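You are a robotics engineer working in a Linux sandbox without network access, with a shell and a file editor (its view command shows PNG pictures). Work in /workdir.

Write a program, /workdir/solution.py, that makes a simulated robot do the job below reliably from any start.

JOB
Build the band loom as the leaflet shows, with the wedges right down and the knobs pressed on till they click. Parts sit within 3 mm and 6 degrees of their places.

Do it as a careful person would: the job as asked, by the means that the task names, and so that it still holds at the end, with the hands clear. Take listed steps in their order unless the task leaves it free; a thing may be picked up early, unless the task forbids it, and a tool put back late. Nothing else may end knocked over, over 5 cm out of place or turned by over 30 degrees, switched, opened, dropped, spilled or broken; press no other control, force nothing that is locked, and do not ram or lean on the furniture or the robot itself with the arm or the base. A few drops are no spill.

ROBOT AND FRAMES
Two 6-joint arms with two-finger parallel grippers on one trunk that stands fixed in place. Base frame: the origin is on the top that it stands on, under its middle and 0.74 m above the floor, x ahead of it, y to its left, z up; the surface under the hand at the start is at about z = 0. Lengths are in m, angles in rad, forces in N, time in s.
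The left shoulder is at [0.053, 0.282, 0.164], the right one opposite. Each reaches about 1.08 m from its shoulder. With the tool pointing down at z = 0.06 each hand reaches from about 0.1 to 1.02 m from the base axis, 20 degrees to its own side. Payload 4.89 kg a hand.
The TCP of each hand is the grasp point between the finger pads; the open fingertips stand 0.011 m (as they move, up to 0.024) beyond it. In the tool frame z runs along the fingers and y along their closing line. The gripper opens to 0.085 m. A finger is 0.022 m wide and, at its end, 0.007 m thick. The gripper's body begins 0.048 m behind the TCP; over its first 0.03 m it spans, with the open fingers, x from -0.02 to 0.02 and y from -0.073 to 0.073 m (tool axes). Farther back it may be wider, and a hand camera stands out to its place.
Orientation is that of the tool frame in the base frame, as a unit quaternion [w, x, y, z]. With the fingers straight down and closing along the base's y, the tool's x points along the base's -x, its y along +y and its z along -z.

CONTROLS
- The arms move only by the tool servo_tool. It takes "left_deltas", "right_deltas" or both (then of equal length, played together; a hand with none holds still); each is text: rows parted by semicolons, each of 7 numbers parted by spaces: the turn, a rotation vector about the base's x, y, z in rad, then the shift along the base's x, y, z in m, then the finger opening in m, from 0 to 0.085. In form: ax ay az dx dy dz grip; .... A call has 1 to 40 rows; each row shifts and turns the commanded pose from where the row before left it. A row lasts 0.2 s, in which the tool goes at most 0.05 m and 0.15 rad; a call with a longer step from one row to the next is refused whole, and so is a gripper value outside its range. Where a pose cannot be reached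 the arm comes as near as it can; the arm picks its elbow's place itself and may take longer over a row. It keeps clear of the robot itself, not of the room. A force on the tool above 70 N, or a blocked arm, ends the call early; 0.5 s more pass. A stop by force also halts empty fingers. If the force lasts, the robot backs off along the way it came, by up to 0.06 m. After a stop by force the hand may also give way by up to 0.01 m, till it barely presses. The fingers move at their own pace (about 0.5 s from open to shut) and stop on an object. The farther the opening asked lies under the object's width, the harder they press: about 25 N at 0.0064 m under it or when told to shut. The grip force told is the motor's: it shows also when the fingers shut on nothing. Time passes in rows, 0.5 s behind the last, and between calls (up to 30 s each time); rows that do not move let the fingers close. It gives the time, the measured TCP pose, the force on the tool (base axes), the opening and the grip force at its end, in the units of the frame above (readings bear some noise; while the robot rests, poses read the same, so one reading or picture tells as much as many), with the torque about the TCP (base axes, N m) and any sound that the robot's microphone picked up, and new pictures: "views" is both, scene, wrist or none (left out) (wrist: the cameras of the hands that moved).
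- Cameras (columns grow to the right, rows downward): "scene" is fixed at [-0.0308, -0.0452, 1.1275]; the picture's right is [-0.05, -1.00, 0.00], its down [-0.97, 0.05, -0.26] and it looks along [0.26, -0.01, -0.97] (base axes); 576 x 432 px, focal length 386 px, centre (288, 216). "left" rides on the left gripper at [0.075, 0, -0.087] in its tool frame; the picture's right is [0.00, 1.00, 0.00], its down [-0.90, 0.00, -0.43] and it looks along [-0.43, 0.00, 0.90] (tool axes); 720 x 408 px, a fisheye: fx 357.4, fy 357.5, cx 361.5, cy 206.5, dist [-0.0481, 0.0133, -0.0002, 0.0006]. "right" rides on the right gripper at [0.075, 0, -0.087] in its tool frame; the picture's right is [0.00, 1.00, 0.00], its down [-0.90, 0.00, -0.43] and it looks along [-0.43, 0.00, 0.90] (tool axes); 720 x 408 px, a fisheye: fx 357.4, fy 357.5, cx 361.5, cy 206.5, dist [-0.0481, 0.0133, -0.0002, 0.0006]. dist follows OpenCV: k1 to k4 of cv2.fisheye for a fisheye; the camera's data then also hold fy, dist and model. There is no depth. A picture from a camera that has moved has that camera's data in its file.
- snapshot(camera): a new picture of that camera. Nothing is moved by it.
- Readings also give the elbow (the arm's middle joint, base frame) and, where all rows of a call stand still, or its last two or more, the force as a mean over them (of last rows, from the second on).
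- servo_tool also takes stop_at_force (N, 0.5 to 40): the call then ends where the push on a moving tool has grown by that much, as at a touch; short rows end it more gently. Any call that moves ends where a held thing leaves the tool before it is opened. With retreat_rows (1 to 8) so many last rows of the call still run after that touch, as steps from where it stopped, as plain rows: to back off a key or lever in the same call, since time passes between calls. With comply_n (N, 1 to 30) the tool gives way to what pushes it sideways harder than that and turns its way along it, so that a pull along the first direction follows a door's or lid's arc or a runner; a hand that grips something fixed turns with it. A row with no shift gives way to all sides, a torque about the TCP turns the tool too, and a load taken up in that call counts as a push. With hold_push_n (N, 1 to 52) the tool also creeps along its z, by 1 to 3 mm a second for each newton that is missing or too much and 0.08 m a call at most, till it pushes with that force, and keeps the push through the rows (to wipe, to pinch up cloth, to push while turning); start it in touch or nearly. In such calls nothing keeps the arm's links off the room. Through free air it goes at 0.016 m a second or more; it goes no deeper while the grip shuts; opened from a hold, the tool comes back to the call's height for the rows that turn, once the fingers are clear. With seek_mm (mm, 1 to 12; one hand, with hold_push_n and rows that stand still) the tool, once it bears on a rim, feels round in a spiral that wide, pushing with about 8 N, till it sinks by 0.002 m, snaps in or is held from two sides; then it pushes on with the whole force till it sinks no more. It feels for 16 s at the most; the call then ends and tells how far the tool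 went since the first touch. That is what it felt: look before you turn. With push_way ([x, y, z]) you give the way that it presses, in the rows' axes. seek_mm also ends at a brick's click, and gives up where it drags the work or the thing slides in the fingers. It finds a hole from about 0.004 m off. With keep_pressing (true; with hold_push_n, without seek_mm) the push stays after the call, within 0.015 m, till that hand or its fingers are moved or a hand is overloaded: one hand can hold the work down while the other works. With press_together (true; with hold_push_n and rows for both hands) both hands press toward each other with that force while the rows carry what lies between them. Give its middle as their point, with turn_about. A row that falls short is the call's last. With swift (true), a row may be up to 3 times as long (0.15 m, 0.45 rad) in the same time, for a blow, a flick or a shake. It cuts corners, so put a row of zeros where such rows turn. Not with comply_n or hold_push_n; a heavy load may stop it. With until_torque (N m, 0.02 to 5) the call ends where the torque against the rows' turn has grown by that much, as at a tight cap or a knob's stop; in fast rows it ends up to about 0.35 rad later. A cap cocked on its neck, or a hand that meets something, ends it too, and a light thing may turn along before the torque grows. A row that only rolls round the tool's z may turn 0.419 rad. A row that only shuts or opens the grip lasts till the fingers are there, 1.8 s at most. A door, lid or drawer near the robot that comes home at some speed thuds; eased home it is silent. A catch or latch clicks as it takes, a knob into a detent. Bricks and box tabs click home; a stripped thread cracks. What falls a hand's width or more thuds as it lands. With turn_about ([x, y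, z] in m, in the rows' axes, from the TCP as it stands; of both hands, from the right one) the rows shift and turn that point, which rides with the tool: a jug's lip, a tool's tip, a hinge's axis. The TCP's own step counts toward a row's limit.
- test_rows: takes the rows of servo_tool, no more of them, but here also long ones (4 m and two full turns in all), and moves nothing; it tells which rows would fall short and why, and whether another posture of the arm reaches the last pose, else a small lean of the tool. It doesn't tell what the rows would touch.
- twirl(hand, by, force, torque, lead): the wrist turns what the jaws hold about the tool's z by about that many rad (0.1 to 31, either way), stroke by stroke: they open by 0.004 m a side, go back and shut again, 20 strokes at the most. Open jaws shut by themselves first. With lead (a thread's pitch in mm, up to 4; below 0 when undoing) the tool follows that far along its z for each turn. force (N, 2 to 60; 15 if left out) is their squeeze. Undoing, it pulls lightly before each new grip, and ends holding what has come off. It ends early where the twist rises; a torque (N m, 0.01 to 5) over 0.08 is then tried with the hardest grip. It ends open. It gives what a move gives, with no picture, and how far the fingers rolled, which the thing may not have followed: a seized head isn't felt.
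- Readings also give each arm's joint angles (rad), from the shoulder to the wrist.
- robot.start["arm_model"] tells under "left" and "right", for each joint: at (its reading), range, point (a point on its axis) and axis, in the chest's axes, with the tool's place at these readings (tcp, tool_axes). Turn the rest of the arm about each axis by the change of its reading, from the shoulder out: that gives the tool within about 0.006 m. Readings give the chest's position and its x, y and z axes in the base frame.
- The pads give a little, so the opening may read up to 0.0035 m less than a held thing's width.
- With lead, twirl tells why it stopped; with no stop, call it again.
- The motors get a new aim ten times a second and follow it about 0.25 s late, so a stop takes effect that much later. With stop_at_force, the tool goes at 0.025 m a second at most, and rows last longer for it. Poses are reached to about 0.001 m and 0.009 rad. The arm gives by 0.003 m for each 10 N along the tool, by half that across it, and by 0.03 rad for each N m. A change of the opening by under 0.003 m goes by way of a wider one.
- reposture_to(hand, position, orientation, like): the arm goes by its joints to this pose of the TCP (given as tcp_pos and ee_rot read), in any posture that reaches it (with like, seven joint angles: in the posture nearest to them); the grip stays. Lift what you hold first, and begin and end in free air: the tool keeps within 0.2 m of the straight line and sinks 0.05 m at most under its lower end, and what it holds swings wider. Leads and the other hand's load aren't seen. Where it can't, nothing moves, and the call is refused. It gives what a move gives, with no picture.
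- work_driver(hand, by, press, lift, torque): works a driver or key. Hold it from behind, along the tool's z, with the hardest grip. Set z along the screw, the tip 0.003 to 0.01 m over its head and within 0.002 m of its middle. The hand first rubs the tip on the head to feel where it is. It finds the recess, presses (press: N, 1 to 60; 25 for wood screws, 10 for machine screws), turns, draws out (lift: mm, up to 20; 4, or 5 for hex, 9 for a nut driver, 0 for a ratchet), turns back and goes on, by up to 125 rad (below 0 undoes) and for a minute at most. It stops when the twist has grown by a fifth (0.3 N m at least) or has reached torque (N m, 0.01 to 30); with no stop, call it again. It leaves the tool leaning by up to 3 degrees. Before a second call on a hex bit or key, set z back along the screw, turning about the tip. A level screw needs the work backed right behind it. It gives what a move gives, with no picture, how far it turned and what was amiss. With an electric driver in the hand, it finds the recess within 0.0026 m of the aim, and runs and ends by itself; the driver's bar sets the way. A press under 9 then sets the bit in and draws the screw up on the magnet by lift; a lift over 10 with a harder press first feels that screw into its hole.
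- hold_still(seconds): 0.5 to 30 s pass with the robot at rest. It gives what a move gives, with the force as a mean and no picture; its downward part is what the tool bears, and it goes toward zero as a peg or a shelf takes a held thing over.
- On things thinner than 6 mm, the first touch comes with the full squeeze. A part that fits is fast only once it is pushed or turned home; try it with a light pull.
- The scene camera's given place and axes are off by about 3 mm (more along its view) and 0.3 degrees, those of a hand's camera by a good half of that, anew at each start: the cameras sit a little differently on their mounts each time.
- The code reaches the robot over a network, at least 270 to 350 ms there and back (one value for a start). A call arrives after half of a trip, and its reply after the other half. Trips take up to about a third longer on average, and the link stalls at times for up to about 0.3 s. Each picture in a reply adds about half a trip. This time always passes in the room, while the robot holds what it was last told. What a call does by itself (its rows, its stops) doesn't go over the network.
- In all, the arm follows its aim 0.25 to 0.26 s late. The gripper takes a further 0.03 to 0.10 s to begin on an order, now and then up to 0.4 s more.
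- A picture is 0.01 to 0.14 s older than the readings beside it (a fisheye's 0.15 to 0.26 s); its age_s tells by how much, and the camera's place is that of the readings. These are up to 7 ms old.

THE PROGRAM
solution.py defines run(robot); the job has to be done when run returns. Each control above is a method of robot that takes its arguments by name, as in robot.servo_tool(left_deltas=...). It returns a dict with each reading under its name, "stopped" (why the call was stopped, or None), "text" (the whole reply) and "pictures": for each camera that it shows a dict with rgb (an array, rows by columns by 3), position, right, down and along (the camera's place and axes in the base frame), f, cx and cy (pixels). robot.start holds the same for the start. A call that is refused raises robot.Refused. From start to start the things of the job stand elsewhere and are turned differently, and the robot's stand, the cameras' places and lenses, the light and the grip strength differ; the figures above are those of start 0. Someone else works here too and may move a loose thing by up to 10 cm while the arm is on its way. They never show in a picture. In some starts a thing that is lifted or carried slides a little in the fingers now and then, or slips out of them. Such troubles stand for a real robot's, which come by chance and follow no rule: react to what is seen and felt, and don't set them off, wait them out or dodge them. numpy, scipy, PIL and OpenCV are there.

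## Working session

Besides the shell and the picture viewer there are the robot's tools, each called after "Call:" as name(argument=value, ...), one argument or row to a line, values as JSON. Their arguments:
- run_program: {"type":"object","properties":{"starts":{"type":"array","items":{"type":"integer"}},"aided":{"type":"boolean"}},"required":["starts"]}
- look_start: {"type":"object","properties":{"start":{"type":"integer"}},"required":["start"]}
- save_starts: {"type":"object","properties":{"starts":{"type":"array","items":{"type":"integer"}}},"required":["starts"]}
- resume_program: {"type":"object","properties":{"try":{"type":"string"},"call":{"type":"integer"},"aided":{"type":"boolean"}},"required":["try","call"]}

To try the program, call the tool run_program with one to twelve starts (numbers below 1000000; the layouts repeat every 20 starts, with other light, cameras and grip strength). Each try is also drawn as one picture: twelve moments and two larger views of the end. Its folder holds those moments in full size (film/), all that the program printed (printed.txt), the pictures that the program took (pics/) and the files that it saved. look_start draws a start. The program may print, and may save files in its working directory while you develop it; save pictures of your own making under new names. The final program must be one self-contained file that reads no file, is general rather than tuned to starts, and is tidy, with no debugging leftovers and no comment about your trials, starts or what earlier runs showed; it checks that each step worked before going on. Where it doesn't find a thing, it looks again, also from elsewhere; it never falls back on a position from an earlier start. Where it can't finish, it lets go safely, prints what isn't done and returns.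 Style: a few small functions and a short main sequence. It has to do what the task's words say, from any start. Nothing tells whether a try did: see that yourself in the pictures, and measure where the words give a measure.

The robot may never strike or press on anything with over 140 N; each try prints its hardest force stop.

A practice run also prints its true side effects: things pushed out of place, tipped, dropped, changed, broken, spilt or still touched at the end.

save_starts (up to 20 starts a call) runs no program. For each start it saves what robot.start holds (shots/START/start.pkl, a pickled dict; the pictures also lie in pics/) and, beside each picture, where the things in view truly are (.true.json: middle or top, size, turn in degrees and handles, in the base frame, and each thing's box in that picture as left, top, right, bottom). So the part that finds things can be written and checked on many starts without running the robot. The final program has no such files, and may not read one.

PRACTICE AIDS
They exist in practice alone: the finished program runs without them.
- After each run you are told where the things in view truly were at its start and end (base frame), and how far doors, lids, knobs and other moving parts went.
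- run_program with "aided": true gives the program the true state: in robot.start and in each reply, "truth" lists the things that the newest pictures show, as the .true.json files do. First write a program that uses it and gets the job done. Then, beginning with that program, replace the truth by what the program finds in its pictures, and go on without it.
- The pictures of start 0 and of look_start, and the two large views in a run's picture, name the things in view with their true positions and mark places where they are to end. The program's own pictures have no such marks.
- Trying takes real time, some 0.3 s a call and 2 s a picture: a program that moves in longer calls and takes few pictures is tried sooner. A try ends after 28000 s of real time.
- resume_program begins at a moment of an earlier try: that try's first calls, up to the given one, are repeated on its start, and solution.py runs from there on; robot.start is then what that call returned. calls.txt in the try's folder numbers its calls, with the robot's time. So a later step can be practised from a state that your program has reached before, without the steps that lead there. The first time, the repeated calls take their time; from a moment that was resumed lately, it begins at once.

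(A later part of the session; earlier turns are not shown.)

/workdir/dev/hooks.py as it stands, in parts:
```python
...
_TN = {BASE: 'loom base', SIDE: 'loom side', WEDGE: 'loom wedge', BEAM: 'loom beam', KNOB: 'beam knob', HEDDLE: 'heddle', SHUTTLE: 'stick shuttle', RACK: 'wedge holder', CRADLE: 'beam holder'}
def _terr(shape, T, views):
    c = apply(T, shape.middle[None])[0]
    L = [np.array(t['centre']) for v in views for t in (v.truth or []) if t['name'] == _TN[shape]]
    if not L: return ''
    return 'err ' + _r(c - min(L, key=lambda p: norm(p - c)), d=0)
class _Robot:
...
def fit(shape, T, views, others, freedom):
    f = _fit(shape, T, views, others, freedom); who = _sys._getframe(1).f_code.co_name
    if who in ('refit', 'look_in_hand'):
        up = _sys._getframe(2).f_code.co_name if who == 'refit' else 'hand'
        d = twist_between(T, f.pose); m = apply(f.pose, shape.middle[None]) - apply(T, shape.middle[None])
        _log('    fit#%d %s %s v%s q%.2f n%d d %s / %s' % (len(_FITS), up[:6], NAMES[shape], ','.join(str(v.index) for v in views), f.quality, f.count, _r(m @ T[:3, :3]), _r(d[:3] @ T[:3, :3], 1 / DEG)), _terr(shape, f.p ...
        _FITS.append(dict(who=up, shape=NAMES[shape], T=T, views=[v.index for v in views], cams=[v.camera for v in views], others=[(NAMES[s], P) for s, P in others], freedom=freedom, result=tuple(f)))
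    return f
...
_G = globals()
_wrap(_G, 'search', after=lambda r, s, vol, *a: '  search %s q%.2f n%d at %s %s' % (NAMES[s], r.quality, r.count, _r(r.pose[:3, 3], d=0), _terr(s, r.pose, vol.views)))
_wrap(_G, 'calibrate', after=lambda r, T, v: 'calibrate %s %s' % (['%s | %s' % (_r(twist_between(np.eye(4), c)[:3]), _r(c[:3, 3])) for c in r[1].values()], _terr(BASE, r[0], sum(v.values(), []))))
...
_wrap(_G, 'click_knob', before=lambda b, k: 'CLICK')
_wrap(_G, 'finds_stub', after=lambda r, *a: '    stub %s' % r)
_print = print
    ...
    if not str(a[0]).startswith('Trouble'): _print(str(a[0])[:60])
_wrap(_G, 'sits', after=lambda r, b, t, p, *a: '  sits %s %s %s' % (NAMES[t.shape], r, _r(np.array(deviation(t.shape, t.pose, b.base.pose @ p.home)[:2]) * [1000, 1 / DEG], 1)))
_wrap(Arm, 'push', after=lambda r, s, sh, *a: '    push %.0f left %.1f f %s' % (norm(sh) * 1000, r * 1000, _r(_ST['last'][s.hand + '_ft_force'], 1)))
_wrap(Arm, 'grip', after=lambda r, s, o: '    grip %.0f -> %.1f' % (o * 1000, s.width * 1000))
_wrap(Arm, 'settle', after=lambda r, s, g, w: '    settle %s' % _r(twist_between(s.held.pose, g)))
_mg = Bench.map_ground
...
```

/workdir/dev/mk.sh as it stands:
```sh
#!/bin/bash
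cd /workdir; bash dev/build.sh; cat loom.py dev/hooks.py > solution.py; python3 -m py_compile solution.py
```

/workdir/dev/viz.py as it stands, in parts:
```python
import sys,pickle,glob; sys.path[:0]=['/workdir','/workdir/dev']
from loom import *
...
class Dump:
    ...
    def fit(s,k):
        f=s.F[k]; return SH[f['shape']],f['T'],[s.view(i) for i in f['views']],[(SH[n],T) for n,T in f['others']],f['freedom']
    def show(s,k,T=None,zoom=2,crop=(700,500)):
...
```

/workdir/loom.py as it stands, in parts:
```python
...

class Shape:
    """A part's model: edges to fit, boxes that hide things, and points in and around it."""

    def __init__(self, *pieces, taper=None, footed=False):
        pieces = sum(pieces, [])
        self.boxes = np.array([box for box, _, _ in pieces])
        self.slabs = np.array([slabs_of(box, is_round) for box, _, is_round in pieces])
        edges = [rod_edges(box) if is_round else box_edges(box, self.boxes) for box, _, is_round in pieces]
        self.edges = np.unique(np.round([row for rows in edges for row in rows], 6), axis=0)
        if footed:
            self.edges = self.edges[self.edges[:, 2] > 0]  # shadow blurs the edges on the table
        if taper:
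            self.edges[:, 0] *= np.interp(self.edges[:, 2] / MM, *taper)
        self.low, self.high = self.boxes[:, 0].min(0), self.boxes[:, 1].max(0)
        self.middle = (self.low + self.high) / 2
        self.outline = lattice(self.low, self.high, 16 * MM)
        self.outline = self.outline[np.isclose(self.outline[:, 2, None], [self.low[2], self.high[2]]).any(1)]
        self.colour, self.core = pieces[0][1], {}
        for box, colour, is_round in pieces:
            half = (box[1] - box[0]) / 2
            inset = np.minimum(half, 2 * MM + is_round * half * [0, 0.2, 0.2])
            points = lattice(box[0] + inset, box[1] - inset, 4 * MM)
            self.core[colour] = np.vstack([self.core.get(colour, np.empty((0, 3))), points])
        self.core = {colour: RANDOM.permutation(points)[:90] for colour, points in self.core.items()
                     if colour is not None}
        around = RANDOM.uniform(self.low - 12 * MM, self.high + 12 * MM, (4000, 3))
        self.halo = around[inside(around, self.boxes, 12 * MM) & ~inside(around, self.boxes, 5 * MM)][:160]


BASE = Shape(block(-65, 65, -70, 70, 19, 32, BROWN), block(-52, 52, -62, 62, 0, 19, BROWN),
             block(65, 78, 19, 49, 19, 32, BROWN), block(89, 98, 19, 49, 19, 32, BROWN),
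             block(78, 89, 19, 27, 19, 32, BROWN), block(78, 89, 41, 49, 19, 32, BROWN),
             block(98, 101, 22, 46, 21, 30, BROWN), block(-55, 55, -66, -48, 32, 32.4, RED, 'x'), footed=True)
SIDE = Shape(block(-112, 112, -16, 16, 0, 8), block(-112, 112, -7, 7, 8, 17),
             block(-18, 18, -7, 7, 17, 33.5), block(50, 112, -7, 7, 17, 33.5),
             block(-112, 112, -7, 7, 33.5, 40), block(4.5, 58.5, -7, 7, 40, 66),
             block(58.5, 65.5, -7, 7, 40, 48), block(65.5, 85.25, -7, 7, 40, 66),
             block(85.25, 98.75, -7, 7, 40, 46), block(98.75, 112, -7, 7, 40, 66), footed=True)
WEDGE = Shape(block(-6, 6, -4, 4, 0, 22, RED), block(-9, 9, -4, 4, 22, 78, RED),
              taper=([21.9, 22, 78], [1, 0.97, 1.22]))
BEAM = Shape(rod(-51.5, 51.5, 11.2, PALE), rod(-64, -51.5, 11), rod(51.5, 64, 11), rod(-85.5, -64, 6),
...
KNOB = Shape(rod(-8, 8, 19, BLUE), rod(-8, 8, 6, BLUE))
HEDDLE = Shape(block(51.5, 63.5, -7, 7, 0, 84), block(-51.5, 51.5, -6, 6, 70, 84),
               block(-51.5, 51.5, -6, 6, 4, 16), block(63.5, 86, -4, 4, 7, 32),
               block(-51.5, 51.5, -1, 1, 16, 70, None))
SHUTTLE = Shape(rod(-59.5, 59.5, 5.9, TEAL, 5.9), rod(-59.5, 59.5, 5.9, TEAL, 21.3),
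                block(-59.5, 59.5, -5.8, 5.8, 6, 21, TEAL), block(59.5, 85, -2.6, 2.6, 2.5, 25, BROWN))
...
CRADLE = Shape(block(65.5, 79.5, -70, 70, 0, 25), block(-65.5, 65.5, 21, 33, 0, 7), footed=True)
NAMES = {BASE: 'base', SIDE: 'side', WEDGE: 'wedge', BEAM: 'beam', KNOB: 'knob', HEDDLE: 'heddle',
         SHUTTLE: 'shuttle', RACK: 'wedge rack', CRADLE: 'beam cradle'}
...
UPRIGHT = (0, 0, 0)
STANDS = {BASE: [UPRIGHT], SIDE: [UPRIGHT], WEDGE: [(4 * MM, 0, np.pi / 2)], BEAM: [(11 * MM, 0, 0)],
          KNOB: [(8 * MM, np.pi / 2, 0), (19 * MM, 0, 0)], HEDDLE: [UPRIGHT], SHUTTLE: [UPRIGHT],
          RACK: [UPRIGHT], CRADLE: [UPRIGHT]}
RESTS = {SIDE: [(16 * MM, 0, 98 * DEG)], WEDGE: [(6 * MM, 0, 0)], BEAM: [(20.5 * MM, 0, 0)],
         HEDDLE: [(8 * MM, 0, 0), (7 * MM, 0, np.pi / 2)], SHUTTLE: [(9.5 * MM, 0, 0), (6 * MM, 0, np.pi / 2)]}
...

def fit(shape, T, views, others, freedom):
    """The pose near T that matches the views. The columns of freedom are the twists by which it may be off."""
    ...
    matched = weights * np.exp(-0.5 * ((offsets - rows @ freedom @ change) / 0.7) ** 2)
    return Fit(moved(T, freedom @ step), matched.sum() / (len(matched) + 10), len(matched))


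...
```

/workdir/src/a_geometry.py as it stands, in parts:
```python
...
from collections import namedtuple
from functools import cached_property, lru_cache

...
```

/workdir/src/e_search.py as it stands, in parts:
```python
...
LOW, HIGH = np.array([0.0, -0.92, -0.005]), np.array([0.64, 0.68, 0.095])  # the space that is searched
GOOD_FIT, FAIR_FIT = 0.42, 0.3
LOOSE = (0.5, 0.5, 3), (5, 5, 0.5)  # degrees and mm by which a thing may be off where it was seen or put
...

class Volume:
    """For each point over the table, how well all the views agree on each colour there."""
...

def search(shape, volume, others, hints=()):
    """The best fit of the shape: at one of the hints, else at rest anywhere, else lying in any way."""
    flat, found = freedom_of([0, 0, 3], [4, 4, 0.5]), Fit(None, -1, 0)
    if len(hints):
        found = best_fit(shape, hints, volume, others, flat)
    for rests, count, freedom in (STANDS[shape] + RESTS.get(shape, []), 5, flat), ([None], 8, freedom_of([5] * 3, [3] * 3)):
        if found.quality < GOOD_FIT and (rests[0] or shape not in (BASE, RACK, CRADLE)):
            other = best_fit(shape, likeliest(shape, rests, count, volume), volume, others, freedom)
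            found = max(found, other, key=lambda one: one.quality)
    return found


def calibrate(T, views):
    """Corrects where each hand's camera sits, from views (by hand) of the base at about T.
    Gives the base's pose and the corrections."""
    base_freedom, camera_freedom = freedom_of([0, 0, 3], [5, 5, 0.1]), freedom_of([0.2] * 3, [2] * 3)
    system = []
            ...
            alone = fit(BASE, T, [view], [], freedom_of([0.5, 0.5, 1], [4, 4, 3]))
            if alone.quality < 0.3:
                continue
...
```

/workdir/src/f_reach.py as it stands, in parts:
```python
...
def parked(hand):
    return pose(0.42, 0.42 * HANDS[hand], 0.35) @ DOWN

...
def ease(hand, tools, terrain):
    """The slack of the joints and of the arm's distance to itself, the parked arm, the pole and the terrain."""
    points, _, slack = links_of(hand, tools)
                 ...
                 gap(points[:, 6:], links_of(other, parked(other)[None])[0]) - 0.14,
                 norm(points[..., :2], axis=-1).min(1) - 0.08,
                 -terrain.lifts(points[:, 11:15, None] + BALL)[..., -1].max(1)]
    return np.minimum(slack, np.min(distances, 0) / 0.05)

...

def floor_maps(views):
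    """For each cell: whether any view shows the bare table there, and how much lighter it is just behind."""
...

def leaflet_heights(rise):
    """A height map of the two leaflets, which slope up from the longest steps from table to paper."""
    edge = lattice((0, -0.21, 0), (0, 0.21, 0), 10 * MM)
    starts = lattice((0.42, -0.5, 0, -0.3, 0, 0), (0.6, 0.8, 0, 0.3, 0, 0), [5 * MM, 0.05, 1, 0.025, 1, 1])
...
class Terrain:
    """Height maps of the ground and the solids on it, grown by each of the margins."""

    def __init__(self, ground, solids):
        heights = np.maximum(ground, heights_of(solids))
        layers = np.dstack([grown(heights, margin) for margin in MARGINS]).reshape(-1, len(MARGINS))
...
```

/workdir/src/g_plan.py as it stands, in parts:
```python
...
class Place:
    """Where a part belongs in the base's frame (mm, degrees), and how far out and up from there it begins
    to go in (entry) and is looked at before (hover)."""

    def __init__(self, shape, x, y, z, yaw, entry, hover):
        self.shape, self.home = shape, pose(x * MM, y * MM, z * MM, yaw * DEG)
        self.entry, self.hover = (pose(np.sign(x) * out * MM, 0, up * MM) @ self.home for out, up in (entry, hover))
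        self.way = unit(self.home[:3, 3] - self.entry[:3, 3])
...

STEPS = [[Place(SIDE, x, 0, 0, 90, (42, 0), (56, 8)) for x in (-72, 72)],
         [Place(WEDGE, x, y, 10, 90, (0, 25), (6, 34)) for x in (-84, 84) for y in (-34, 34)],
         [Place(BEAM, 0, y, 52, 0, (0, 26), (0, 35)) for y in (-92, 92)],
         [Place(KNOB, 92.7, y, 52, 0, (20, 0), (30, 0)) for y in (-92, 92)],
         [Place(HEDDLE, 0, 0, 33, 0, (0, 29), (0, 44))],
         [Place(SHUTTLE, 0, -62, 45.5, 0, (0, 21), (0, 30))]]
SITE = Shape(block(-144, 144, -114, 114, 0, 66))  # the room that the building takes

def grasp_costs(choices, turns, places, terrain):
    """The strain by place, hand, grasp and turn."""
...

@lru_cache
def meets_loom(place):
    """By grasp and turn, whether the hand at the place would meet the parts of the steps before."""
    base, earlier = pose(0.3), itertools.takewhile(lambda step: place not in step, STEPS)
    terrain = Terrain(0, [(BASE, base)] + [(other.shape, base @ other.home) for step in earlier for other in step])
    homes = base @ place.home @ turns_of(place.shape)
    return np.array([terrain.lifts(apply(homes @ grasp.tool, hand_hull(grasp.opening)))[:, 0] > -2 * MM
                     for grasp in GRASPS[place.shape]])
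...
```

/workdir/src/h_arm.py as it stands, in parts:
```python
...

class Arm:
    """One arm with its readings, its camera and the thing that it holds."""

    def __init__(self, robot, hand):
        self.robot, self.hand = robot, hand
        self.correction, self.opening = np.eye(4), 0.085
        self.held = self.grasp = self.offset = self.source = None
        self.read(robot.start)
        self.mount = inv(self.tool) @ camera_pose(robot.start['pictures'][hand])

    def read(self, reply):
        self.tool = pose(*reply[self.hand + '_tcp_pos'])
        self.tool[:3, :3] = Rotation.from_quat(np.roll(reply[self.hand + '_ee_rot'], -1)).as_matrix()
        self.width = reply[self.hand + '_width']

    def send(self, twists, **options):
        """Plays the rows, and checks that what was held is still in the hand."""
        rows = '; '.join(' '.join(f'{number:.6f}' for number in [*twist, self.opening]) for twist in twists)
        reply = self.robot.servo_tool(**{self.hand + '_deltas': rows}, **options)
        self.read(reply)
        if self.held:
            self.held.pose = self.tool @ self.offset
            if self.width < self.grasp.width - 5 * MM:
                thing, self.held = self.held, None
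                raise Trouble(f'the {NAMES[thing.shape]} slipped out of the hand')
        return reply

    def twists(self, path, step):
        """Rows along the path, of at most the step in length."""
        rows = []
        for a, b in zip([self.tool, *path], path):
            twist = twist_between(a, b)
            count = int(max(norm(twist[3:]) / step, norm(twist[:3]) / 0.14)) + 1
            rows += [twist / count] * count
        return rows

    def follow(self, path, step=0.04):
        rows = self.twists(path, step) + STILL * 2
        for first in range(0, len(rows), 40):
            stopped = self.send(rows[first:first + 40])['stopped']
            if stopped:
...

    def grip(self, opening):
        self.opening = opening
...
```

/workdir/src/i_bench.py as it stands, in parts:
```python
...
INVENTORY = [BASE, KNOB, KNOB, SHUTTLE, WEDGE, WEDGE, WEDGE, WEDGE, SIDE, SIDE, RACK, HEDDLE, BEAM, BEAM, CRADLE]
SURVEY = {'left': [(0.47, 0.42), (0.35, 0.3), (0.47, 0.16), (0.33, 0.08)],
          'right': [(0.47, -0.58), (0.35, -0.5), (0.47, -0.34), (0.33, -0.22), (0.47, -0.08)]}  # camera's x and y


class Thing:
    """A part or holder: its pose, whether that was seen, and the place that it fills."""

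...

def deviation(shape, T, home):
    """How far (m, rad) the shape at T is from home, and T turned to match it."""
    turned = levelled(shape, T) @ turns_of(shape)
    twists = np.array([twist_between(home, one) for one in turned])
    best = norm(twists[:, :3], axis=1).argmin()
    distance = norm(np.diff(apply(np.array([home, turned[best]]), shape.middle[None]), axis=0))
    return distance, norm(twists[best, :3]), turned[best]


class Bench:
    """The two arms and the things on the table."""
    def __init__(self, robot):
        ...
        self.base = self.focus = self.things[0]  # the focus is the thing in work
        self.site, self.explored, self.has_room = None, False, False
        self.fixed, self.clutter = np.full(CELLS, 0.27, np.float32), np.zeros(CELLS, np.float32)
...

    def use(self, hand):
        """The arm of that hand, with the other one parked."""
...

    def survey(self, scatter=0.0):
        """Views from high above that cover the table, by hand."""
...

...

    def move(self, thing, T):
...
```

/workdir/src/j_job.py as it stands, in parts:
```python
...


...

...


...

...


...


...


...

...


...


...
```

```bash
cd /workdir && cp -r src /tmp/src_v1 && cat > /tmp/e.py <<'E'
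import sys; sys.path.insert(0,'/workdir/dev')
from sub import *
b='src/b_shapes.py'
between(b,'class Shape:','BASE = Shape(','''class Shape:
    """A part's model: edges to fit, boxes that hide things, and points in and around it."""

    def __init__(self, *pieces, taper=None, footed=False, edges=None):
        self.pieces = pieces = sum(pieces, [])
        self.boxes = np.array([box for box, _, _ in pieces])
        self.slabs = np.array([slabs_of(box, is_round) for box, _, is_round in pieces])
        edges = edges or [rod_edges(box) if is_round else box_edges(box, self.boxes) for box, _, is_round in pieces]
        self.edges = np.unique(np.round([row for rows in edges for row in rows], 6), axis=0)
        if footed:
            self.edges = self.edges[self.edges[:, 2] > 0]  # shadow blurs the edges on the table
        if taper:
            self.edges[:, 0] *= np.interp(self.edges[:, 2] / MM, *taper)
        self.low, self.high = self.boxes[:, 0].min(0), self.boxes[:, 1].max(0)
        self.middle = (self.low + self.high) / 2
        self.outline = lattice(self.low, self.high, 16 * MM)
        self.outline = self.outline[np.isclose(self.outline[:, 2, None], [self.low[2], self.high[2]]).any(1)]
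        self.colour, self.core = pieces[0][1], {}
        for box, colour, is_round in pieces:
            half = (box[1] - box[0]) / 2
            inset = np.minimum(half, 2 * MM + is_round * half * [0, 0.2, 0.2])
            points = lattice(box[0] + inset, box[1] - inset, 4 * MM)
            self.core[colour] = np.vstack([self.core.get(colour, np.empty((0, 3))), points])
        self.core = {colour: RANDOM.permutation(points)[:90] for colour, points in self.core.items()
                     if colour is not None}
        around = RANDOM.uniform(self.low - 12 * MM, self.high + 12 * MM, (4000, 3))
        self.halo = around[inside(around, self.boxes, 12 * MM) & ~inside(around, self.boxes, 5 * MM)][:160]


def joined(parts):
    """One shape made of parts (shape and pose) that stand square to each other."""
    pieces, edges = [], []
    for shape, T in parts:
        pieces += [(np.sort(apply(T, box), 0), colour, is_round) for box, colour, is_round in shape.pieces]
        points, tangents, outward, radii = np.hsplit(shape.edges, [3, 6, 9])
        edges.append(np.c_[apply(T, points), tangents @ T[:3, :3].T, outward @ T[:3, :3].T, radii])
    return Shape(pieces, edges=edges)


''')
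between(b,'HEDDLE = Shape(','SHUTTLE = Shape(','''HEDDLE = Shape(block(51.5, 63.5, -7, 7, 0, 84), block(-51.5, 51.5, -6, 6, 70, 84),
               block(-51.5, 51.5, -5, 5, 0, 12.5), block(63.5, 86, -4, 4, 0, 30),
               block(-51.5, 51.5, -1, 1, 12.5, 70, None))
''')
sub(b,'''NAMES = {''','''RACK_PARTS = ([(WEDGE, pose(x * MM, -37.5 * MM, 6 * MM)) for x in (-75, -25, 25, 75)]
              + [(RACK, pose()), (HEDDLE, pose(0, 32.5 * MM, 8 * MM))])
FULL_RACK = joined(RACK_PARTS)
NAMES = {''')
between(b,'STANDS = {','RESTS = {','''STANDS = {SIDE: [UPRIGHT], WEDGE: [(4 * MM, 0, np.pi / 2)], BEAM: [(11 * MM, 0, 0)],
          KNOB: [(8 * MM, np.pi / 2, 0), (19 * MM, 0, 0)], HEDDLE: [UPRIGHT], SHUTTLE: [UPRIGHT]}
''')
d='src/d_fit.py'
sub(d,'''    return Fit(moved(T, freedom @ step), matched.sum() / (len(matched) + 10), len(matched))
''','''    return Fit(moved(T, freedom @ step), quality_of(matched, unit(rows[:, 3:5])), len(matched))
''')
sub(d,'''def fit(shape, T, views''','''def quality_of(matched, directions):
    """The share of matched edge points, with most weight on the level direction in which it is least."""
    share = matched.sum() / (len(matched) + 10)
    turns = np.arange(0, np.pi, np.pi / 12)
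    weights = (directions @ [np.cos(turns), np.sin(turns)]) ** 4
    return (share + ((matched @ weights + 8 * share) / (weights.sum(0) + 8)).min()) / 2


def fit(shape, T, views''')
E
python3 /tmp/e.py && bash dev/build.sh && cat > /tmp/q.py <<'E'
import sys; sys.path.insert(0,'/workdir/dev')
from viz import *
import loom,collections
out=collections.defaultdict(list); Q={}
q0=loom.quality_of
def q(m,d):
    Q['s']=m.sum()/(len(m)+10); r=q0(m,d); Q['d']=2*r-Q['s']; return r
loom.quality_of=q
TN={'base':'loom base','side':'loom side','wedge':'loom wedge','beam':'loom beam','knob':'beam knob','heddle':'heddle','shuttle':'stick shuttle'}
for st in map(int,sys.argv[1:]):
    D=Dump(rundir(21,st))
    for k,f in enumerate(D.F):
        if f['shape'] not in TN or (st==40 and k>125): continue
        sh,T,V,O,fr=D.fit(k)
        L=[np.array(t['centre']) for v in V for t in (v.truth or []) if t['name']==TN[f['shape']]]
        if not L: continue
        for T0 in [T]+([T@pose(x=RANDOM.choice([-1,1])*0.025)] if k%2 else []):
            r=fit(sh,T0,V,O,fr); c=apply(r.pose,sh.middle[None])[0]; e=min(norm(c-p) for p in L)-(0 if sh is not BEAM else 0)
            if r.count>10 and (e<0.004 or e>0.008): out[f['shape'],e<0.004].append((Q['s'],Q['d']))
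pickle.dump(dict(out),open('/tmp/q%s.pkl'%sys.argv[1],'wb'))
E
(OMP_NUM_THREADS=1 timeout 560 python3 /tmp/q.py 40 48 & OMP_NUM_THREADS=1 timeout 560 python3 /tmp/q.py 46 54; wait); python3 - <<'E'
import pickle,numpy as np
A,B=[pickle.load(open('/tmp/q%d.pkl'%k,'rb')) for k in (40,46)]
for k in sorted(set(A)|set(B)):
    v=np.array(A.get(k,[])+B.get(k,[])); ps=[0,5,25,50] if k[1] else [50,75,95,100]
    print(k,len(v),'share',np.percentile(v[:,0],ps).round(2),'dir',np.percentile(v[:,1],ps).round(2))
E
```

```text
('base', np.False_) 92 share [0.36 0.41 0.51 0.59] dir [0.18 0.22 0.33 0.45]
('base', np.True_) 135 share [0.32 0.42 0.56 0.62] dir [0.29 0.39 0.51 0.57]
('beam', np.False_) 23 share [0.26 0.33 0.41 0.49] dir [0.18 0.22 0.3  0.39]
('beam', np.True_) 20 share [0.41 0.43 0.48 0.53] dir [0.29 0.33 0.39 0.42]
('heddle', np.False_) 29 share [0.14 0.35 0.41 0.42] dir [0.05 0.19 0.27 0.32]
('heddle', np.True_) 7 share [0.5  0.51 0.55 0.59] dir [0.43 0.45 0.54 0.57]
('knob', np.False_) 19 share [0.23 0.29 0.33 0.39] dir [0.19 0.27 0.32 0.33]
('knob', np.True_) 35 share [0.39 0.44 0.52 0.57] dir [0.38 0.41 0.48 0.54]
('shuttle', np.False_) 10 share [0.41 0.46 0.48 0.48] dir [0.39 0.41 0.43 0.44]
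('shuttle', np.True_) 10 share [0.65 0.66 0.69 0.7 ] dir [0.61 0.62 0.64 0.65]
('side', np.False_) 56 share [0.34 0.46 0.56 0.6 ] dir [0.2  0.26 0.34 0.42]
('side', np.True_) 84 share [0.15 0.35 0.56 0.6 ] dir [0.16 0.3  0.53 0.59]
('wedge', np.False_) 28 share [0.26 0.33 0.43 0.44] dir [0.2  0.28 0.36 0.44]
('wedge', np.True_) 44 share [0.35 0.38 0.55 0.63] dir [0.22 0.35 0.54 0.62]
```

```bash
cd /workdir && cat > /tmp/e.py <<'E'
import sys; sys.path.insert(0,'/workdir/dev')
from sub import *
d='src/d_fit.py'
sub(d,'''    return (share + ((matched @ weights + 8 * share) / (weights.sum(0) + 8)).min()) / 2''',
'''    return (share + 2 * ((matched @ weights + 5 * share) / (weights.sum(0) + 5)).min()) / 3''')
e='src/e_search.py'
between(e,'GOOD_FIT, FAIR_FIT','class Volume','''GOOD_FIT, FAIR_FIT = 0.38, 0.3
FLAT = (0, 0, 3), (5, 5, 0)  # degrees and mm by which a thing may be off where it was seen or put
LOOSENESS = {WEDGE: ((2, 2, 8), (3, 3, 0))}


''')
between(e,'def search(','def calibrate(','''def search(shape, volume, others, hints=()):
    """The best fit of the shape: at one of the hints or at rest anywhere, else lying in any way."""
    candidates = [*hints, *likeliest(shape, STANDS.get(shape, [UPRIGHT]) + RESTS.get(shape, []), 5, volume)]
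    found = best_fit(shape, candidates, volume, others, freedom_of(*LOOSENESS.get(shape, FLAT)))
    if found.quality < GOOD_FIT + 0.1 and shape in STANDS:
        tumbled = best_fit(shape, likeliest(shape, [None], 8, volume), volume, others, freedom_of([5] * 3, [3] * 3))
        if tumbled.quality > found.quality + 0.05:
            return tumbled
    return found


''')
sub(e,"freedom_of([0, 0, 3], [5, 5, 0.1]), freedom_of([0.2] * 3, [2] * 3)","freedom_of(*FLAT), freedom_of([0.2] * 3, [2] * 3)")
sub(e,"alone.quality < 0.3:","alone.quality < FAIR_FIT:")

f='src/f_reach.py'
sub(f,"return pose(0.42, 0.42 * HANDS[hand], 0.35) @ DOWN","""\"\"\"Where a hand waits; its arm then stands out to the side little more than its foot does.\"\"\"
    return pose(0.42, 0.34 * HANDS[hand], 0.35) @ DOWN""")
sub(f,'''the parked arm, the pole and the terrain."""''','''the parked arm, the pole, wall and terrain."""''')
sub(f,'''                 norm(points[..., :2], axis=-1).min(1) - 0.08,
''','''                 norm(points[..., :2], axis=-1).min(1) - 0.08,
                 2 * (points[:, 3:, 1].min(1) - terrain.wall - 0.065),
''')
between(f,'def floor_maps(','def leaflet_heights(','''def bare_table(views):
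    """For each cell, whether any view shows the bare table there."""
    pixels = [view.project(FLOOR) for view in views]
    return np.any([sample(view.colours[TABLE], at) * view.shows(at) > 0.4 for view, at in zip(views, pixels)], 0)


def light_steps(views, axis):
    """For each cell, how much lighter the floor looks just beyond it along the axis than just before it."""
    total, count = np.zeros((2, *CELLS), np.float32)
    for view in views:
        pixels = view.project(FLOOR)
        shown, light = view.shows(pixels), sample(view.image[..., 2].copy(), pixels)
        both = np.roll(shown, -3, axis) & np.roll(shown, 3, axis)
        total += np.clip(np.roll(light, -3, axis) - np.roll(light, 3, axis), -0.15, 0.15) * both
        count += both
    return total / np.maximum(count, min(len(views), 2))


def find_wall(views):
    """The y of the wall on the right, a step of light all along the table; with none, as far as the views tell."""
    x, y = FLOOR[:, 0, 0], FLOOR[0, :, 1]
    steps = np.abs(light_steps(views, 1)[(x > 0.2) & (x < 0.62)].mean(0)) * (y < -0.49)
    return y[steps.argmax()] + 8 * MM if steps.max() > 0.08 else -0.8


''')
sub(f,'''def leaflet_heights(rise):
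    """A height map of the two leaflets, which slope up from the longest steps from table to paper."""
''','''def leaflet_heights(views, wall):
    """A height map of the two leaflets, which slope up from the longest steps from table to paper."""
    rise = light_steps(views, 0) * (FLOOR[..., 1] > wall) * (FLOOR[..., 1] < 0.89)
''')
sub(f,'''    """Height maps of the ground and the solids on it, grown by each of the margins."""

    def __init__(self, ground, solids):
''','''    """Height maps of the ground and the solids on it, grown by each of the margins, and the wall's y."""

    def __init__(self, ground, solids, wall=-np.inf):
        self.wall = wall
''')
g='src/g_plan.py'
sub(g,'''    """Where a part belongs in the base's frame (mm, degrees), and how far out and up from there it begins
    to go in (entry) and is looked at before (hover)."""

    def __init__(self, shape, x, y, z, yaw, entry, hover):
        self.shape, self.home = shape, pose(x * MM, y * MM, z * MM, yaw * DEG)
''','''    """Where a part belongs in the base's frame (mm, degrees), how far out and up from there it begins to go
    in (entry) and is looked at before (hover), and after what lead a part that slides on has caught."""

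    def __init__(self, shape, x, y, z, yaw, entry, hover, lead=0):
        self.shape, self.home, self.lead = shape, pose(x * MM, y * MM, z * MM, yaw * DEG), lead * MM
''')
sub(g,"(42, 0), (56, 8)) for","(42, 0), (56, 8), 14) for")
sub(g,"(20, 0), (30, 0)) for","(20, 0), (30, 0), 9) for")
sub(g,"Place(HEDDLE, 0, 0, 33, 0, (0, 29), (0, 44))","Place(HEDDLE, 0, 0, 40, 0, (0, 31), (0, 39))")
sub(g,"Place(SHUTTLE, 0, -62, 45.5, 0, (0, 21), (0, 30))","Place(SHUTTLE, 0, -62, 45.5, 0, (0, 24), (0, 32))")
sub(g,'''def grasp_costs(''','''@lru_cache
def loom_with(places):
    """The shape of the base with parts in those places."""
    return joined([(BASE, pose())] + [(place.shape, place.home) for place in places])


def grasp_costs(''')

h='src/h_arm.py'
between(h,'class Arm:','    def grip(','''class Arm:
    """One arm with its readings, the pose that it was last sent to (aim), its camera and what it holds."""

    def __init__(self, robot, hand):
        self.robot, self.hand = robot, hand
        self.correction, self.opening = np.eye(4), 0.085
        self.held = self.grasp = self.offset = self.first_offset = self.source = None
        self.read(robot.start)
        self.aim, self.mount = self.tool, inv(self.tool) @ camera_pose(robot.start['pictures'][hand])

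    def read(self, reply):
        self.tool = pose(*reply[self.hand + '_tcp_pos'])
        self.tool[:3, :3] = Rotation.from_quat(np.roll(reply[self.hand + '_ee_rot'], -1)).as_matrix()
        self.width = reply[self.hand + '_width']

    def is_at(self, goal, distance, angle):
        error = twist_between(self.tool, goal)
        return norm(error[3:]) < distance and norm(error[:3]) < angle

    def send(self, twists, **options):
        """Plays the rows, and checks that what was held is still in the hand."""
        rows = '; '.join(' '.join(f'{number:.6f}' for number in [*twist, self.opening]) for twist in twists)
        reply = self.robot.servo_tool(**{self.hand + '_deltas': rows}, **options)
        self.read(reply)
        self.aim = reduce(moved, twists, self.aim)
        if reply['stopped'] or not self.is_at(self.aim, 4 * MM, 1.5 * DEG):
            self.aim = self.tool
        if self.held:
            self.held.pose = self.tool @ self.offset
            if self.width < self.grasp.width - 5 * MM:
                thing, self.held = self.held, None
                raise Trouble(f'the {NAMES[thing.shape]} slipped out of the hand')
        return reply

    def twists(self, path, step):
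        """Rows along the path, of at most the step in length."""
        rows = []
        for a, b in zip([self.aim, *path], path):
            twist = twist_between(a, b)
            count = int(max(norm(twist[3:]) / step, norm(twist[:3]) / 0.14)) + 1
            rows += [twist / count] * count
        return rows

    def follow(self, path, step=0.04):
        rows = self.twists(path, step) + STILL * 2
        for first in range(0, len(rows), 38):
            stopped = self.send(rows[first:first + 38])['stopped']
            if stopped:
                raise Trouble(f'the {self.hand} arm was stopped: {stopped}')
        if not self.is_at(path[-1], 8 * MM, 3 * DEG):
            raise Trouble(f'the {self.hand} arm fell short')

    def bring(self, T):
        """Brings the held thing to a pose close by."""
        self.follow([T @ inv(self.offset)], 0.01)

    def push(self, shift, step, force=6):
        """Shifts the tool till it meets the force; gives the distance that was left."""
        goal = pose(*shift) @ self.aim
        self.send(self.twists([goal], max(step, norm(shift) / 39)), stop_at_force=force)
        return (goal[:3, 3] - self.tool[:3, 3]) @ unit(shift)

    def hold(self, thing):
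        """Notes how the gripped thing sits: the fingers have centred it, the rest is as the tool came."""
        x, _, z, _ = (inv(self.tool) @ thing.pose @ self.grasp.tool)[:, 3]
        self.held, self.source = thing, thing.pose
        self.offset = self.first_offset = pose(x, 0, z) @ inv(self.grasp.tool)

''')
sub('src/a_geometry.py','cached_property, lru_cache','cached_property, lru_cache, reduce')

i='src/i_bench.py'
between(i,'SURVEY = {','class Thing:','''SURVEY = {'left': [(0.47, 0.42), (0.35, 0.3), (0.47, 0.16), (0.33, 0.08)],
          'right': [(0.47, -0.58), (0.35, -0.5), (0.47, -0.32), (0.33, -0.22), (0.47, -0.08)]}  # camera's x and y
LOOKOUT = (0.47, -0.3)  # from where the right hand looks for the wall


''')
between(i,'def deviation(','class Bench:','''def deviation(shape, T, home):
    """How far (m, rad) the shape at T is from home."""
    turned = levelled(shape, T) @ turns_of(shape)
    angles = [norm(twist_between(home, one)[:3]) for one in turned]
    return norm(np.diff(apply(np.array([home, T]), shape.middle[None]), axis=0)), min(angles)


''')
between(i,'        self.site, self.explored','    def use(','''        self.site, self.explored, self.has_room, self.wall = None, False, False, -np.inf
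        self.fixed, self.clutter = np.full(CELLS, 0.27, np.float32), np.zeros(CELLS, np.float32)

    def all(self, shape):
        return [thing for thing in self.things if thing.shape is shape and thing.pose is not None]

    def loose(self):
        return [thing for thing in self.things if thing.shape in STANDS and not thing.place]

    def mounted(self):
        return [thing for thing in self.things if thing.place]

    def free_places(self):
        return [place for place in sum(STEPS, []) if place not in [thing.place for thing in self.things]]

    def is_in(self, thing, place, slack=0.0):
        """Whether the thing's pose is that of the place. A knob stands off till it has clicked."""
        distance, angle = deviation(thing.shape, thing.pose, self.base.pose @ place.home)
        return distance < slack + (8 if thing.shape is KNOB and not thing.clicked else 3) * MM and angle < 6 * DEG

    def move(self, thing, T):
        """Notes a thing's new pose; the mounted parts go along with the base."""
        thing.pose = T
        for part in self.mounted():
            part.pose = self.base.pose @ part.place.home

    def model(self, thing):
        """The shape to look for, and the things that it is made of: the base counts with the mounted parts."""
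        if thing is self.base:
            return loom_with(tuple(part.place for part in self.mounted())), [thing] + self.mounted()
        return thing.shape, [thing]

    def solids(self, *without):
        return [(thing.shape, thing.pose) for thing in self.things if thing.pose is not None and thing not in without]

    def terrain(self, *without, also=()):
        return Terrain(np.maximum(self.fixed, self.clutter), self.solids(*without) + list(also), self.wall)

''')
between(i,'    def survey(','    def viewpoints(','''    def view_over(self, hand, spot):
        """A view straight down from high over the spot, or from as near to it as the wall allows."""
        tools = poses([[x, y, 0.49, -np.pi / 2, 0, np.pi] for x, y in np.linspace(spot, LOOKOUT, 8)])
        tools = tools @ inv(self.arms[hand].mount)
        free = links_of(hand, tools)[0][..., 1].min(1) > self.wall + 0.08
        return self.view_from(hand, tools[free.argmax() if free.any() else -1])

    def survey(self, scatter=0.0):
        """Views that cover the table, by hand."""
        return {hand: [self.view_over(hand, spot + RANDOM.uniform(0, scatter, 2)) for spot in SURVEY[hand]]
                for hand in sorted(HANDS, key=lambda hand: hand != self.arm.hand)}

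''')
s=open(i).read(); s=s[:s.index("    def move(self, thing, T):\n        \"\"\"Notes a thing's new pose; the parts on")]+'''    def refit(self, thing, views, least=FAIR_FIT, freedom=None):
        """Fits the thing near where it is believed to be; tells whether it is there."""
        shape, members = self.model(thing)
        found = fit(shape, thing.pose, views, self.solids(*members), freedom_of(*freedom or LOOSENESS.get(shape, FLAT)))
        if found.quality > least:
            self.move(thing, found.pose)
        return found.quality > least

    def hints(self, thing):
        """Poses that the things found so far suggest for the thing."""
        hints = [] if thing.pose is None else [thing.pose]
        if thing.shape is BEAM:
            hints += [beam.pose @ pose(y=y * MM) for beam in self.all(BEAM) if beam.seen for y in (-55, 55)]
        if thing.shape is CRADLE:
            hints += [pose(*beam.pose[:2, 3], 0, heading(beam.pose)) for beam in self.all(BEAM)]
        return hints + [self.base.pose @ place.home for place in self.free_places() if place.shape is thing.shape]

    def locate(self, volume, things):
        """Checks the things against the views, and searches for those that aren't where they were."""
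        for thing in things:
            thing.seen = thing.seen and self.refit(thing, volume.nearest(thing.pose), GOOD_FIT)
        for thing in self.things:
            if thing.seen and self.base.seen or thing.seen and not thing.place:
                volume.erase(thing.shape, thing.pose)
        for thing in things:
            if not thing.seen:
                shape, members = self.model(thing)
                others = [(other.shape, other.pose) for other in self.things if other.seen and other not in members]
                found = search(shape, volume, others, self.hints(thing))
                thing.seen = found.quality > GOOD_FIT
                if thing.seen or thing.pose is None:
                    self.move(thing, levelled(shape, found.pose))
                    volume.erase(shape, thing.pose)
        self.clutter *= grown(heights_of(self.solids()), 25 * MM) == 0

    def look_again(self, point):
        """Looks round the point from close by, and locates the base and the loose things that were near it."""
        views = self.look_around(point * [1, 1, 0], 0.28, 3)
        near = [thing for thing in self.things if not thing.place
                and norm((thing.pose[:3, 3] - point)[:2]) < (0.2 if thing is self.base else 0.12)]
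        if views:
            self.locate(Volume(views), sorted(near, key=lambda thing: (thing is not self.base, thing is not self.focus)))

    def map_ground(self, views):
        """Notes what else there is: the leaflets, the robot's feet, the wall, and anything unknown as a block."""
        x, y, _ = np.moveaxis(FLOOR, -1, 0)
        self.fixed = leaflet_heights(views, self.wall)
        self.fixed[(np.hypot(x, y) < 0.05) | (np.hypot(x - 0.06, np.abs(y) - 0.42) < 0.08) | (y < self.wall)] = 0.1
        known = (grown(self.fixed, 16 * MM) > 0) | (grown(heights_of(self.solids()), 25 * MM) > 0)
        self.clutter = 0.125 * cv2.morphologyEx(np.float32(~bare_table(views) & ~known), cv2.MORPH_OPEN, np.ones((4, 4)))

    def set_cameras(self, views):
        """Finds the base in the views (by hand), adds close views of it, and sets the cameras right on it."""
        self.base.pose = search(BASE, Volume(sum(views.values(), []), 8 * MM), []).pose
        self.fixed = np.minimum(self.fixed, np.float32(0.1))
        for hand in sorted(HANDS, key=lambda hand: hand != self.arm.hand):
            views[hand] += [self.view_from(hand, tool) for tool in self.viewpoints(hand, self.base.pose[:3, 3], 0.27, 3)[0]]
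        self.base.pose, corrections = calibrate(self.base.pose, views)
        self.base.seen = True
        for hand, arm in self.arms.items():
            arm.correction = arm.correction @ corrections[hand]
            for view in views[hand]:
                view.camera = view.camera @ corrections[hand]

    def find_rack(self, volume):
        """Finds the rack together with the wedges and the heddle that stand in it."""
        rack = search(FULL_RACK, volume, self.solids()).pose
        for shape, T in RACK_PARTS:
            thing = next(thing for thing in self.things if thing.shape is shape and not thing.seen)
            thing.pose, thing.seen = rack @ T, True

    def explore(self):
        """Finds the wall and everything on the table."""
        for self.arm in self.arms.values():
            self.arm.follow([raised(self.arm.tool, 0.08), raised(parked(self.arm.hand), 0.03), parked(self.arm.hand)])
        self.wall = find_wall([self.view_over('right', LOOKOUT)])
        views = self.survey()
        self.wall = find_wall(views['right'])
        self.set_cameras(views)
        volume = Volume(sum(views.values(), []))
        self.find_rack(volume)
        self.locate(volume, self.things)
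        self.map_ground(volume.views)
        self.explored = True
        for thing in self.things:
            if not thing.seen:
                self.look_again(thing.pose[:3, 3])


'''
s=s.replace("if thing.seen and self.base.seen or thing.seen and not thing.place:","if (self.base if thing.place else thing).seen:")
open(i,'w').write(s)

j='src/j_job.py'
sub(j,"if not bench.refit(thing, [arm.view()], *LOOSENESS.get(thing.shape, LOOSE)):","if not bench.refit(thing, [arm.view()]):")
sub(j,"    arm.held, arm.offset, arm.source = thing, inv(grasp.tool), thing.pose\n","    arm.hold(thing)\n")
sub(j,'''    arm = bench.arm
    bench.travel(raised(T @ inv(arm.offset), 28 * MM))''','''    arm, thing = bench.arm, bench.arm.held
    bench.travel(raised(T @ inv(arm.offset), 28 * MM))''')
sub(j,'''{NAMES[arm.held.shape]} met something on its way down')
    arm.release()
''','''{NAMES[thing.shape]} met something on its way down')
    arm.release()
    thing.pose = T
''')
sub(j,"if arm.push(-30 * MM * UP, 3 * MM, 4) > 2 * MM + slack:","if arm.push(-31 * MM * UP, 3 * MM, 4) > 3 * MM + slack:")
sub(j,"slack=5 * MM):","slack=6 * MM):")
sub(j,"distance, angle, _ = deviation","distance, angle = deviation")
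sub(j,'''        bench.arm.release()
        if not bench.refit(base, [bench.arm.view()]):''','''        bench.arm.release()
        base.pose = bench.site
        if not bench.refit(base, [bench.arm.view()]):''')
between(j,'def loom_frame(','def choose_move(','''def loom_frame(bench, place, view):
    """Where the base is according to the parts that carry the place, as the view shows them."""
    if not bench.refit(bench.base, [view]):
        raise Trouble('the loom is not where it was')
    if place.shape in (SIDE, WEDGE):
        return bench.base.pose
    y, notches = place.home[1, 3], []
    for side in sorted(bench.all(SIDE), key=lambda side: side.place.home[0, 3]):
        found = fit(SIDE, side.pose, [view], bench.solids(side), freedom_of([0, 0, 0.2], [0.6, 0.4, 0], side.pose))
        notches.append(apply(found.pose if found.quality > GOOD_FIT else side.pose, np.array([[y, 0, 0]]))[0])
    a, b = notches
    return pose(*(a + b)[:2] / 2, 0, np.arctan2(*(b - a)[1::-1])) @ pose(y=-y)


def stand_on_table(arm):
    """Lowers the held side till its foot lies flat on the table, which tells how it sits in the hand."""
    if arm.push(-14 * MM * UP, 2 * MM) < 1.5 * MM:
        raise Trouble('the side did not meet the table')
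    arm.offset = inv(arm.tool) @ pose(*arm.held.pose[:2, 3], 0, heading(arm.held.pose))


def catches(bench, place, way):
    """Starts the held part on its tenons or stub. A miss meets no force, for the loom is light, but shifts it."""
    before = bench.base.pose @ place.home
    bench.arm.push(way * place.lead, 2 * MM)
    seen = bench.refit(bench.base, [bench.arm.view()])
    return seen and (bench.base.pose @ place.home - before)[:3, 3] @ way < place.lead / 3.5


def goes_in(bench, frame, place, turn, probe):
    """Pushes the held part in from the place's entry, off its middle by the probe; tells whether it went home."""
    arm, way = bench.arm, frame[:3, :3] @ place.way
    entry = pose(*probe[0] * frame[:3, 1] + probe[1] * np.cross(way, frame[:3, 1])) @ frame @ place.entry @ turn
    if place.shape is SIDE:
        arm.bring(raised(entry, 8 * MM))
        stand_on_table(arm)
    else:
        arm.bring(entry)
    if not place.lead or catches(bench, place, way):
        depth = (bench.base.pose @ place.home - arm.held.pose)[:3, 3] @ way + place.overshoot
        if arm.push(way * depth, 2 * MM) < place.overshoot + 7 * MM:
            return True
    arm.bring(entry)
    return False


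def insert(bench, place, turn):
    """Sets the held part in; if it doesn't go at once, looks anew and feels round."""
    arm = bench.arm
    for (measured, reach), probe in itertools.product(((False, 1), (True, 1), (False, 2.2)), PROBES):
        view = arm.view()
        if not probe.any():
            arm.offset = arm.first_offset
            arm.held.pose = arm.tool @ arm.offset
        if measured and not probe.any() or place.shape is KNOB:
            look_in_hand(bench, view)
        if goes_in(bench, loom_frame(bench, place, view), place, turn, probe * reach):
            return
    raise Trouble(f'the {NAMES[place.shape]} does not go in')


def sits(bench, thing, place, views):
    """Whether the views show the thing in the place; one view alone tells less exactly."""
    alone = len(views) == 1
    thing.place, thing.pose = None, bench.base.pose @ place.home
    freedom = [0.7 if alone else 2] * 3, (2, 2, 1 if alone else 2)
    if bench.refit(thing, views, freedom=freedom) and bench.is_in(thing, place, alone * 1 * MM):
        thing.place, thing.pose = place, bench.base.pose @ place.home
    return thing.place is place


''')
sub(j,'''    seen = bench.refit(bench.base, [view])
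    thing.pose = bench.base.pose @ place.home
    if not (seen and sits(bench, thing, place, [view])):
        raise Trouble(f'the {NAMES[thing.shape]} does not sit in its place')
    thing.place = place
''','''    if not (bench.refit(bench.base, [view]) and sits(bench, thing, place, [view])):
        raise Trouble(f'the {NAMES[thing.shape]} does not sit in its place')
''')
sub(j,'''        raise Trouble('the knob did not click')
    knob.pose = bench.base.pose @ knob.place.home
''','''        raise Trouble('the knob did not click')
''')
sub(j,'''    for thing in bench.things:
        if thing.place and not sits(bench, thing, thing.place, views):
            bench.focus, thing.place, thing.clicked = thing, None, False''','''    for thing in bench.mounted():
        if not sits(bench, thing, thing.place, views):
            bench.focus, thing.clicked = thing, False''')
between(j,'def take_stock(','def build(','''def take_stock(bench):
    """Finds out where things are after a trouble."""
    free_hand(bench)
    thing = bench.focus
    thing.seen = bool(thing.place)
    bench.look_again(thing.pose[:3, 3])
    if not (thing.seen and bench.base.seen):
        bench.locate(Volume(sum(bench.survey(0.03).values(), [])), [bench.base] + bench.loose())
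    for thing, place in itertools.product(bench.loose(), bench.free_places()):
        if thing.seen and thing.shape is place.shape and bench.is_in(thing, place):
            thing.place, thing.pose = place, bench.base.pose @ place.home
    bench.has_room = bool(bench.mounted())


''')
sub(j,'''        draw_out(bench)
        set_down(bench, arm.source, slack=1)''','''        draw_out(bench)
        arm.offset = arm.first_offset
        set_down(bench, arm.source, slack=1)''')

k='dev/hooks.py'
sub(k,"    if not L: return ''\n","    if not L: return ''\n")
sub(k,"def _terr(shape, T, views):\n","""def _nm(shape): return NAMES.get(shape, 'kit' if shape is FULL_RACK else 'loom')
def _terr(shape, T, views):
    if shape not in NAMES: shape = RACK if shape is FULL_RACK else BASE
""")
sub(k,"(len(_FITS), up[:6], NAMES[shape],","(len(_FITS), up[:6], _nm(shape),")
sub(k,"if who in ('refit', 'look_in_hand'):","if who in ('refit', 'look_in_hand', 'loom_frame'):")
sub(k,"if who == 'refit' else 'hand'","if who == 'refit' else 'hand' if who == 'look_in_hand' else 'notch'")
sub(k,"dict(who=up, shape=NAMES[shape],","dict(who=up, shape=_nm(shape), places=[sum(STEPS, []).index(t.place) for t in _ST['bench'].mounted()],")
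sub(k,"% (NAMES[s], r.quality","% (_nm(s), r.quality")
sub(k,"_wrap(_G, 'finds_stub', after=lambda r, *a: '    stub %s' % r)","_wrap(_G, 'catches', after=lambda r, *a: '    catches %s' % r)\n_wrap(_G, 'find_wall', after=lambda r, *a: 'wall %.3f' % r)")
sub(k,"_wrap(Arm, 'settle', after=lambda r, s, g, w: '    settle %s' % _r(twist_between(s.held.pose, g)))","_wrap(Arm, 'bring', after=lambda r, s, g: '    bring %s' % _r(twist_between(s.held.pose, g)))")
between(k,"_wrap(_G, 'sits'","_wrap(Arm, 'push'","""_isin = Bench.is_in
def _ii(b, t, p, *a):
    r = _isin(b, t, p, *a); d = deviation(t.shape, t.pose, b.base.pose @ p.home)
    if d[0] < 0.03: _log('  is_in %s %s %.1f %.1f' % (NAMES[t.shape], r, d[0] * 1000, d[1] / DEG))
    return r
Bench.is_in = _ii
_bi = Bench.__init__
def _b(s, r): _ST['bench'] = s; _bi(s, r)
Bench.__init__ = _b
""")
v='dev/viz.py'
sub(v,"f=s.F[k]; return SH[f['shape']],","f=s.F[k]; return (loom_with(tuple(sum(STEPS,[])[i] for i in f['places'])) if f['shape']=='loom' else SH[f['shape']]),")
E
python3 /tmp/e.py && bash dev/mk.sh && cat > dev/t_wall.py <<'E'
import sys; sys.path.insert(0,'dev')
from viz import *
for i in range(20):
    S=survey(i); R=[s for s in S if s['hand']=='right']; V=[view_of(s) for s in R]; tr=truths(S)
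    x,y=FLOOR[:,0,0],FLOOR[0,:,1]; out=[]
    for vs in [[v] for v in V]+[V]:
        st=np.abs(light_steps(vs,1)[(x>.2)&(x<.62)].mean(0))*(y<-.49); k=st.argmax(); out.append('%.3f(%d/%d)'%(y[k],st[k]*100,100*st[np.abs(y-y[k])>.03].max()))
    print(i,'true %.2f'%([t['centre'][1] for t in tr if t['name']=='yarn peg'][0]-1.06),*out)
print([np.round(v.camera[:3,3],2) for v in V],[np.round(v.camera[:3,2],2) for v in V])
for st in (40,46,48,54):
    D=Dump(rundir(21,st)); V=[D.view(k) for k in range(9) if D.V[k]['hand']=='right']; out=[]
    for vs in [[v] for v in V]+[V]:
        s=np.abs(light_steps(vs,1)[(x>.2)&(x<.62)].mean(0))*(y<-.49); k=s.argmax(); out.append('%.3f(%d/%d)'%(y[k],s[k]*100,100*s[np.abs(y-y[k])>.03].max()))
    print(st,*out)
E
OMP_NUM_THREADS=1 python3 dev/t_wall.py
```

```text
0 true -0.68 -0.694(11/5) -0.688(14/6) -0.682(14/8) -0.686(14/5)
1 true -0.58 -0.594(9/3) -0.592(14/2) -0.586(14/3) -0.592(14/2)
2 true -0.63 -0.644(10/3) -0.638(14/6) -0.632(14/2) -0.636(14/3)
3 true -0.58 -0.590(10/2) -0.590(13/3) -0.590(14/3) -0.590(14/2)
4 true -0.58 -0.598(10/2) -0.594(14/3) -0.592(14/2) -0.596(14/1)
5 true -0.63 -0.644(10/4) -0.638(14/6) -0.632(14/3) -0.634(14/3)
6 true -0.68 -0.696(11/4) -0.690(14/5) -0.684(14/5) -0.688(14/4)
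7 true -0.58 -0.570(10/2) -0.586(14/2) -0.576(14/2) -0.582(14/1)
8 true -0.88 -0.886(14/7) -0.884(14/7) -0.500(7/6) -0.886(14/6)
9 true -0.68 -0.696(11/4) -0.692(14/4) -0.688(14/5) -0.688(14/4)
10 true -0.58 -0.594(10/3) -0.590(14/2) -0.582(14/2) -0.588(14/1)
11 true -0.63 -0.644(10/3) -0.640(14/5) -0.636(14/2) -0.638(14/4)
12 true -0.58 -0.594(10/3) -0.590(13/2) -0.580(14/3) -0.586(14/1)
13 true -0.68 -0.688(10/3) -0.688(14/4) -0.690(14/4) -0.688(14/3)
14 true -0.98 -0.982(14/7) -0.980(10/6) -0.562(5/3) -0.982(12/4)
15 true -0.58 -0.592(10/3) -0.590(14/2) -0.584(14/2) -0.588(14/1)
16 true -0.63 -0.634(8/3) -0.638(12/7) -0.632(14/4) -0.634(12/3)
17 true -0.53 -0.526(10/2) -0.546(13/5) -0.540(14/7) -0.544(14/6)
18 true -0.53 -0.522(14/2) -0.532(12/3) -0.536(14/7) -0.538(13/6)
19 true -0.68 -0.684(10/3) -0.678(14/3) -0.680(13/4) -0.682(13/3)
[array([ 0.39, -0.4 ,  0.49]), array([ 0.24, -0.2 ,  0.48]), array([ 0.42, -0.  ,  0.49])] [array([ 0.1,  0. , -1. ]), array([ 0.34, -0.  , -0.94]), array([ 0.,  0., -1.])]
40 -0.700(12/3) -0.690(11/5) -0.692(11/6) -0.694(14/4) -0.688(14/4) -0.688(14/4)
46 -0.700(12/3) -0.698(11/6) -0.698(11/3) -0.694(14/4) -0.688(14/6) -0.690(14/3)
48 -0.898(10/6) -0.894(14/6) -0.892(13/6) -0.888(14/6) -0.882(7/6) -0.890(14/6)
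54 -0.992(10/7) -0.984(14/5) -0.986(14/2) -0.982(14/4) -0.758(2/2) -0.986(14/4)
```

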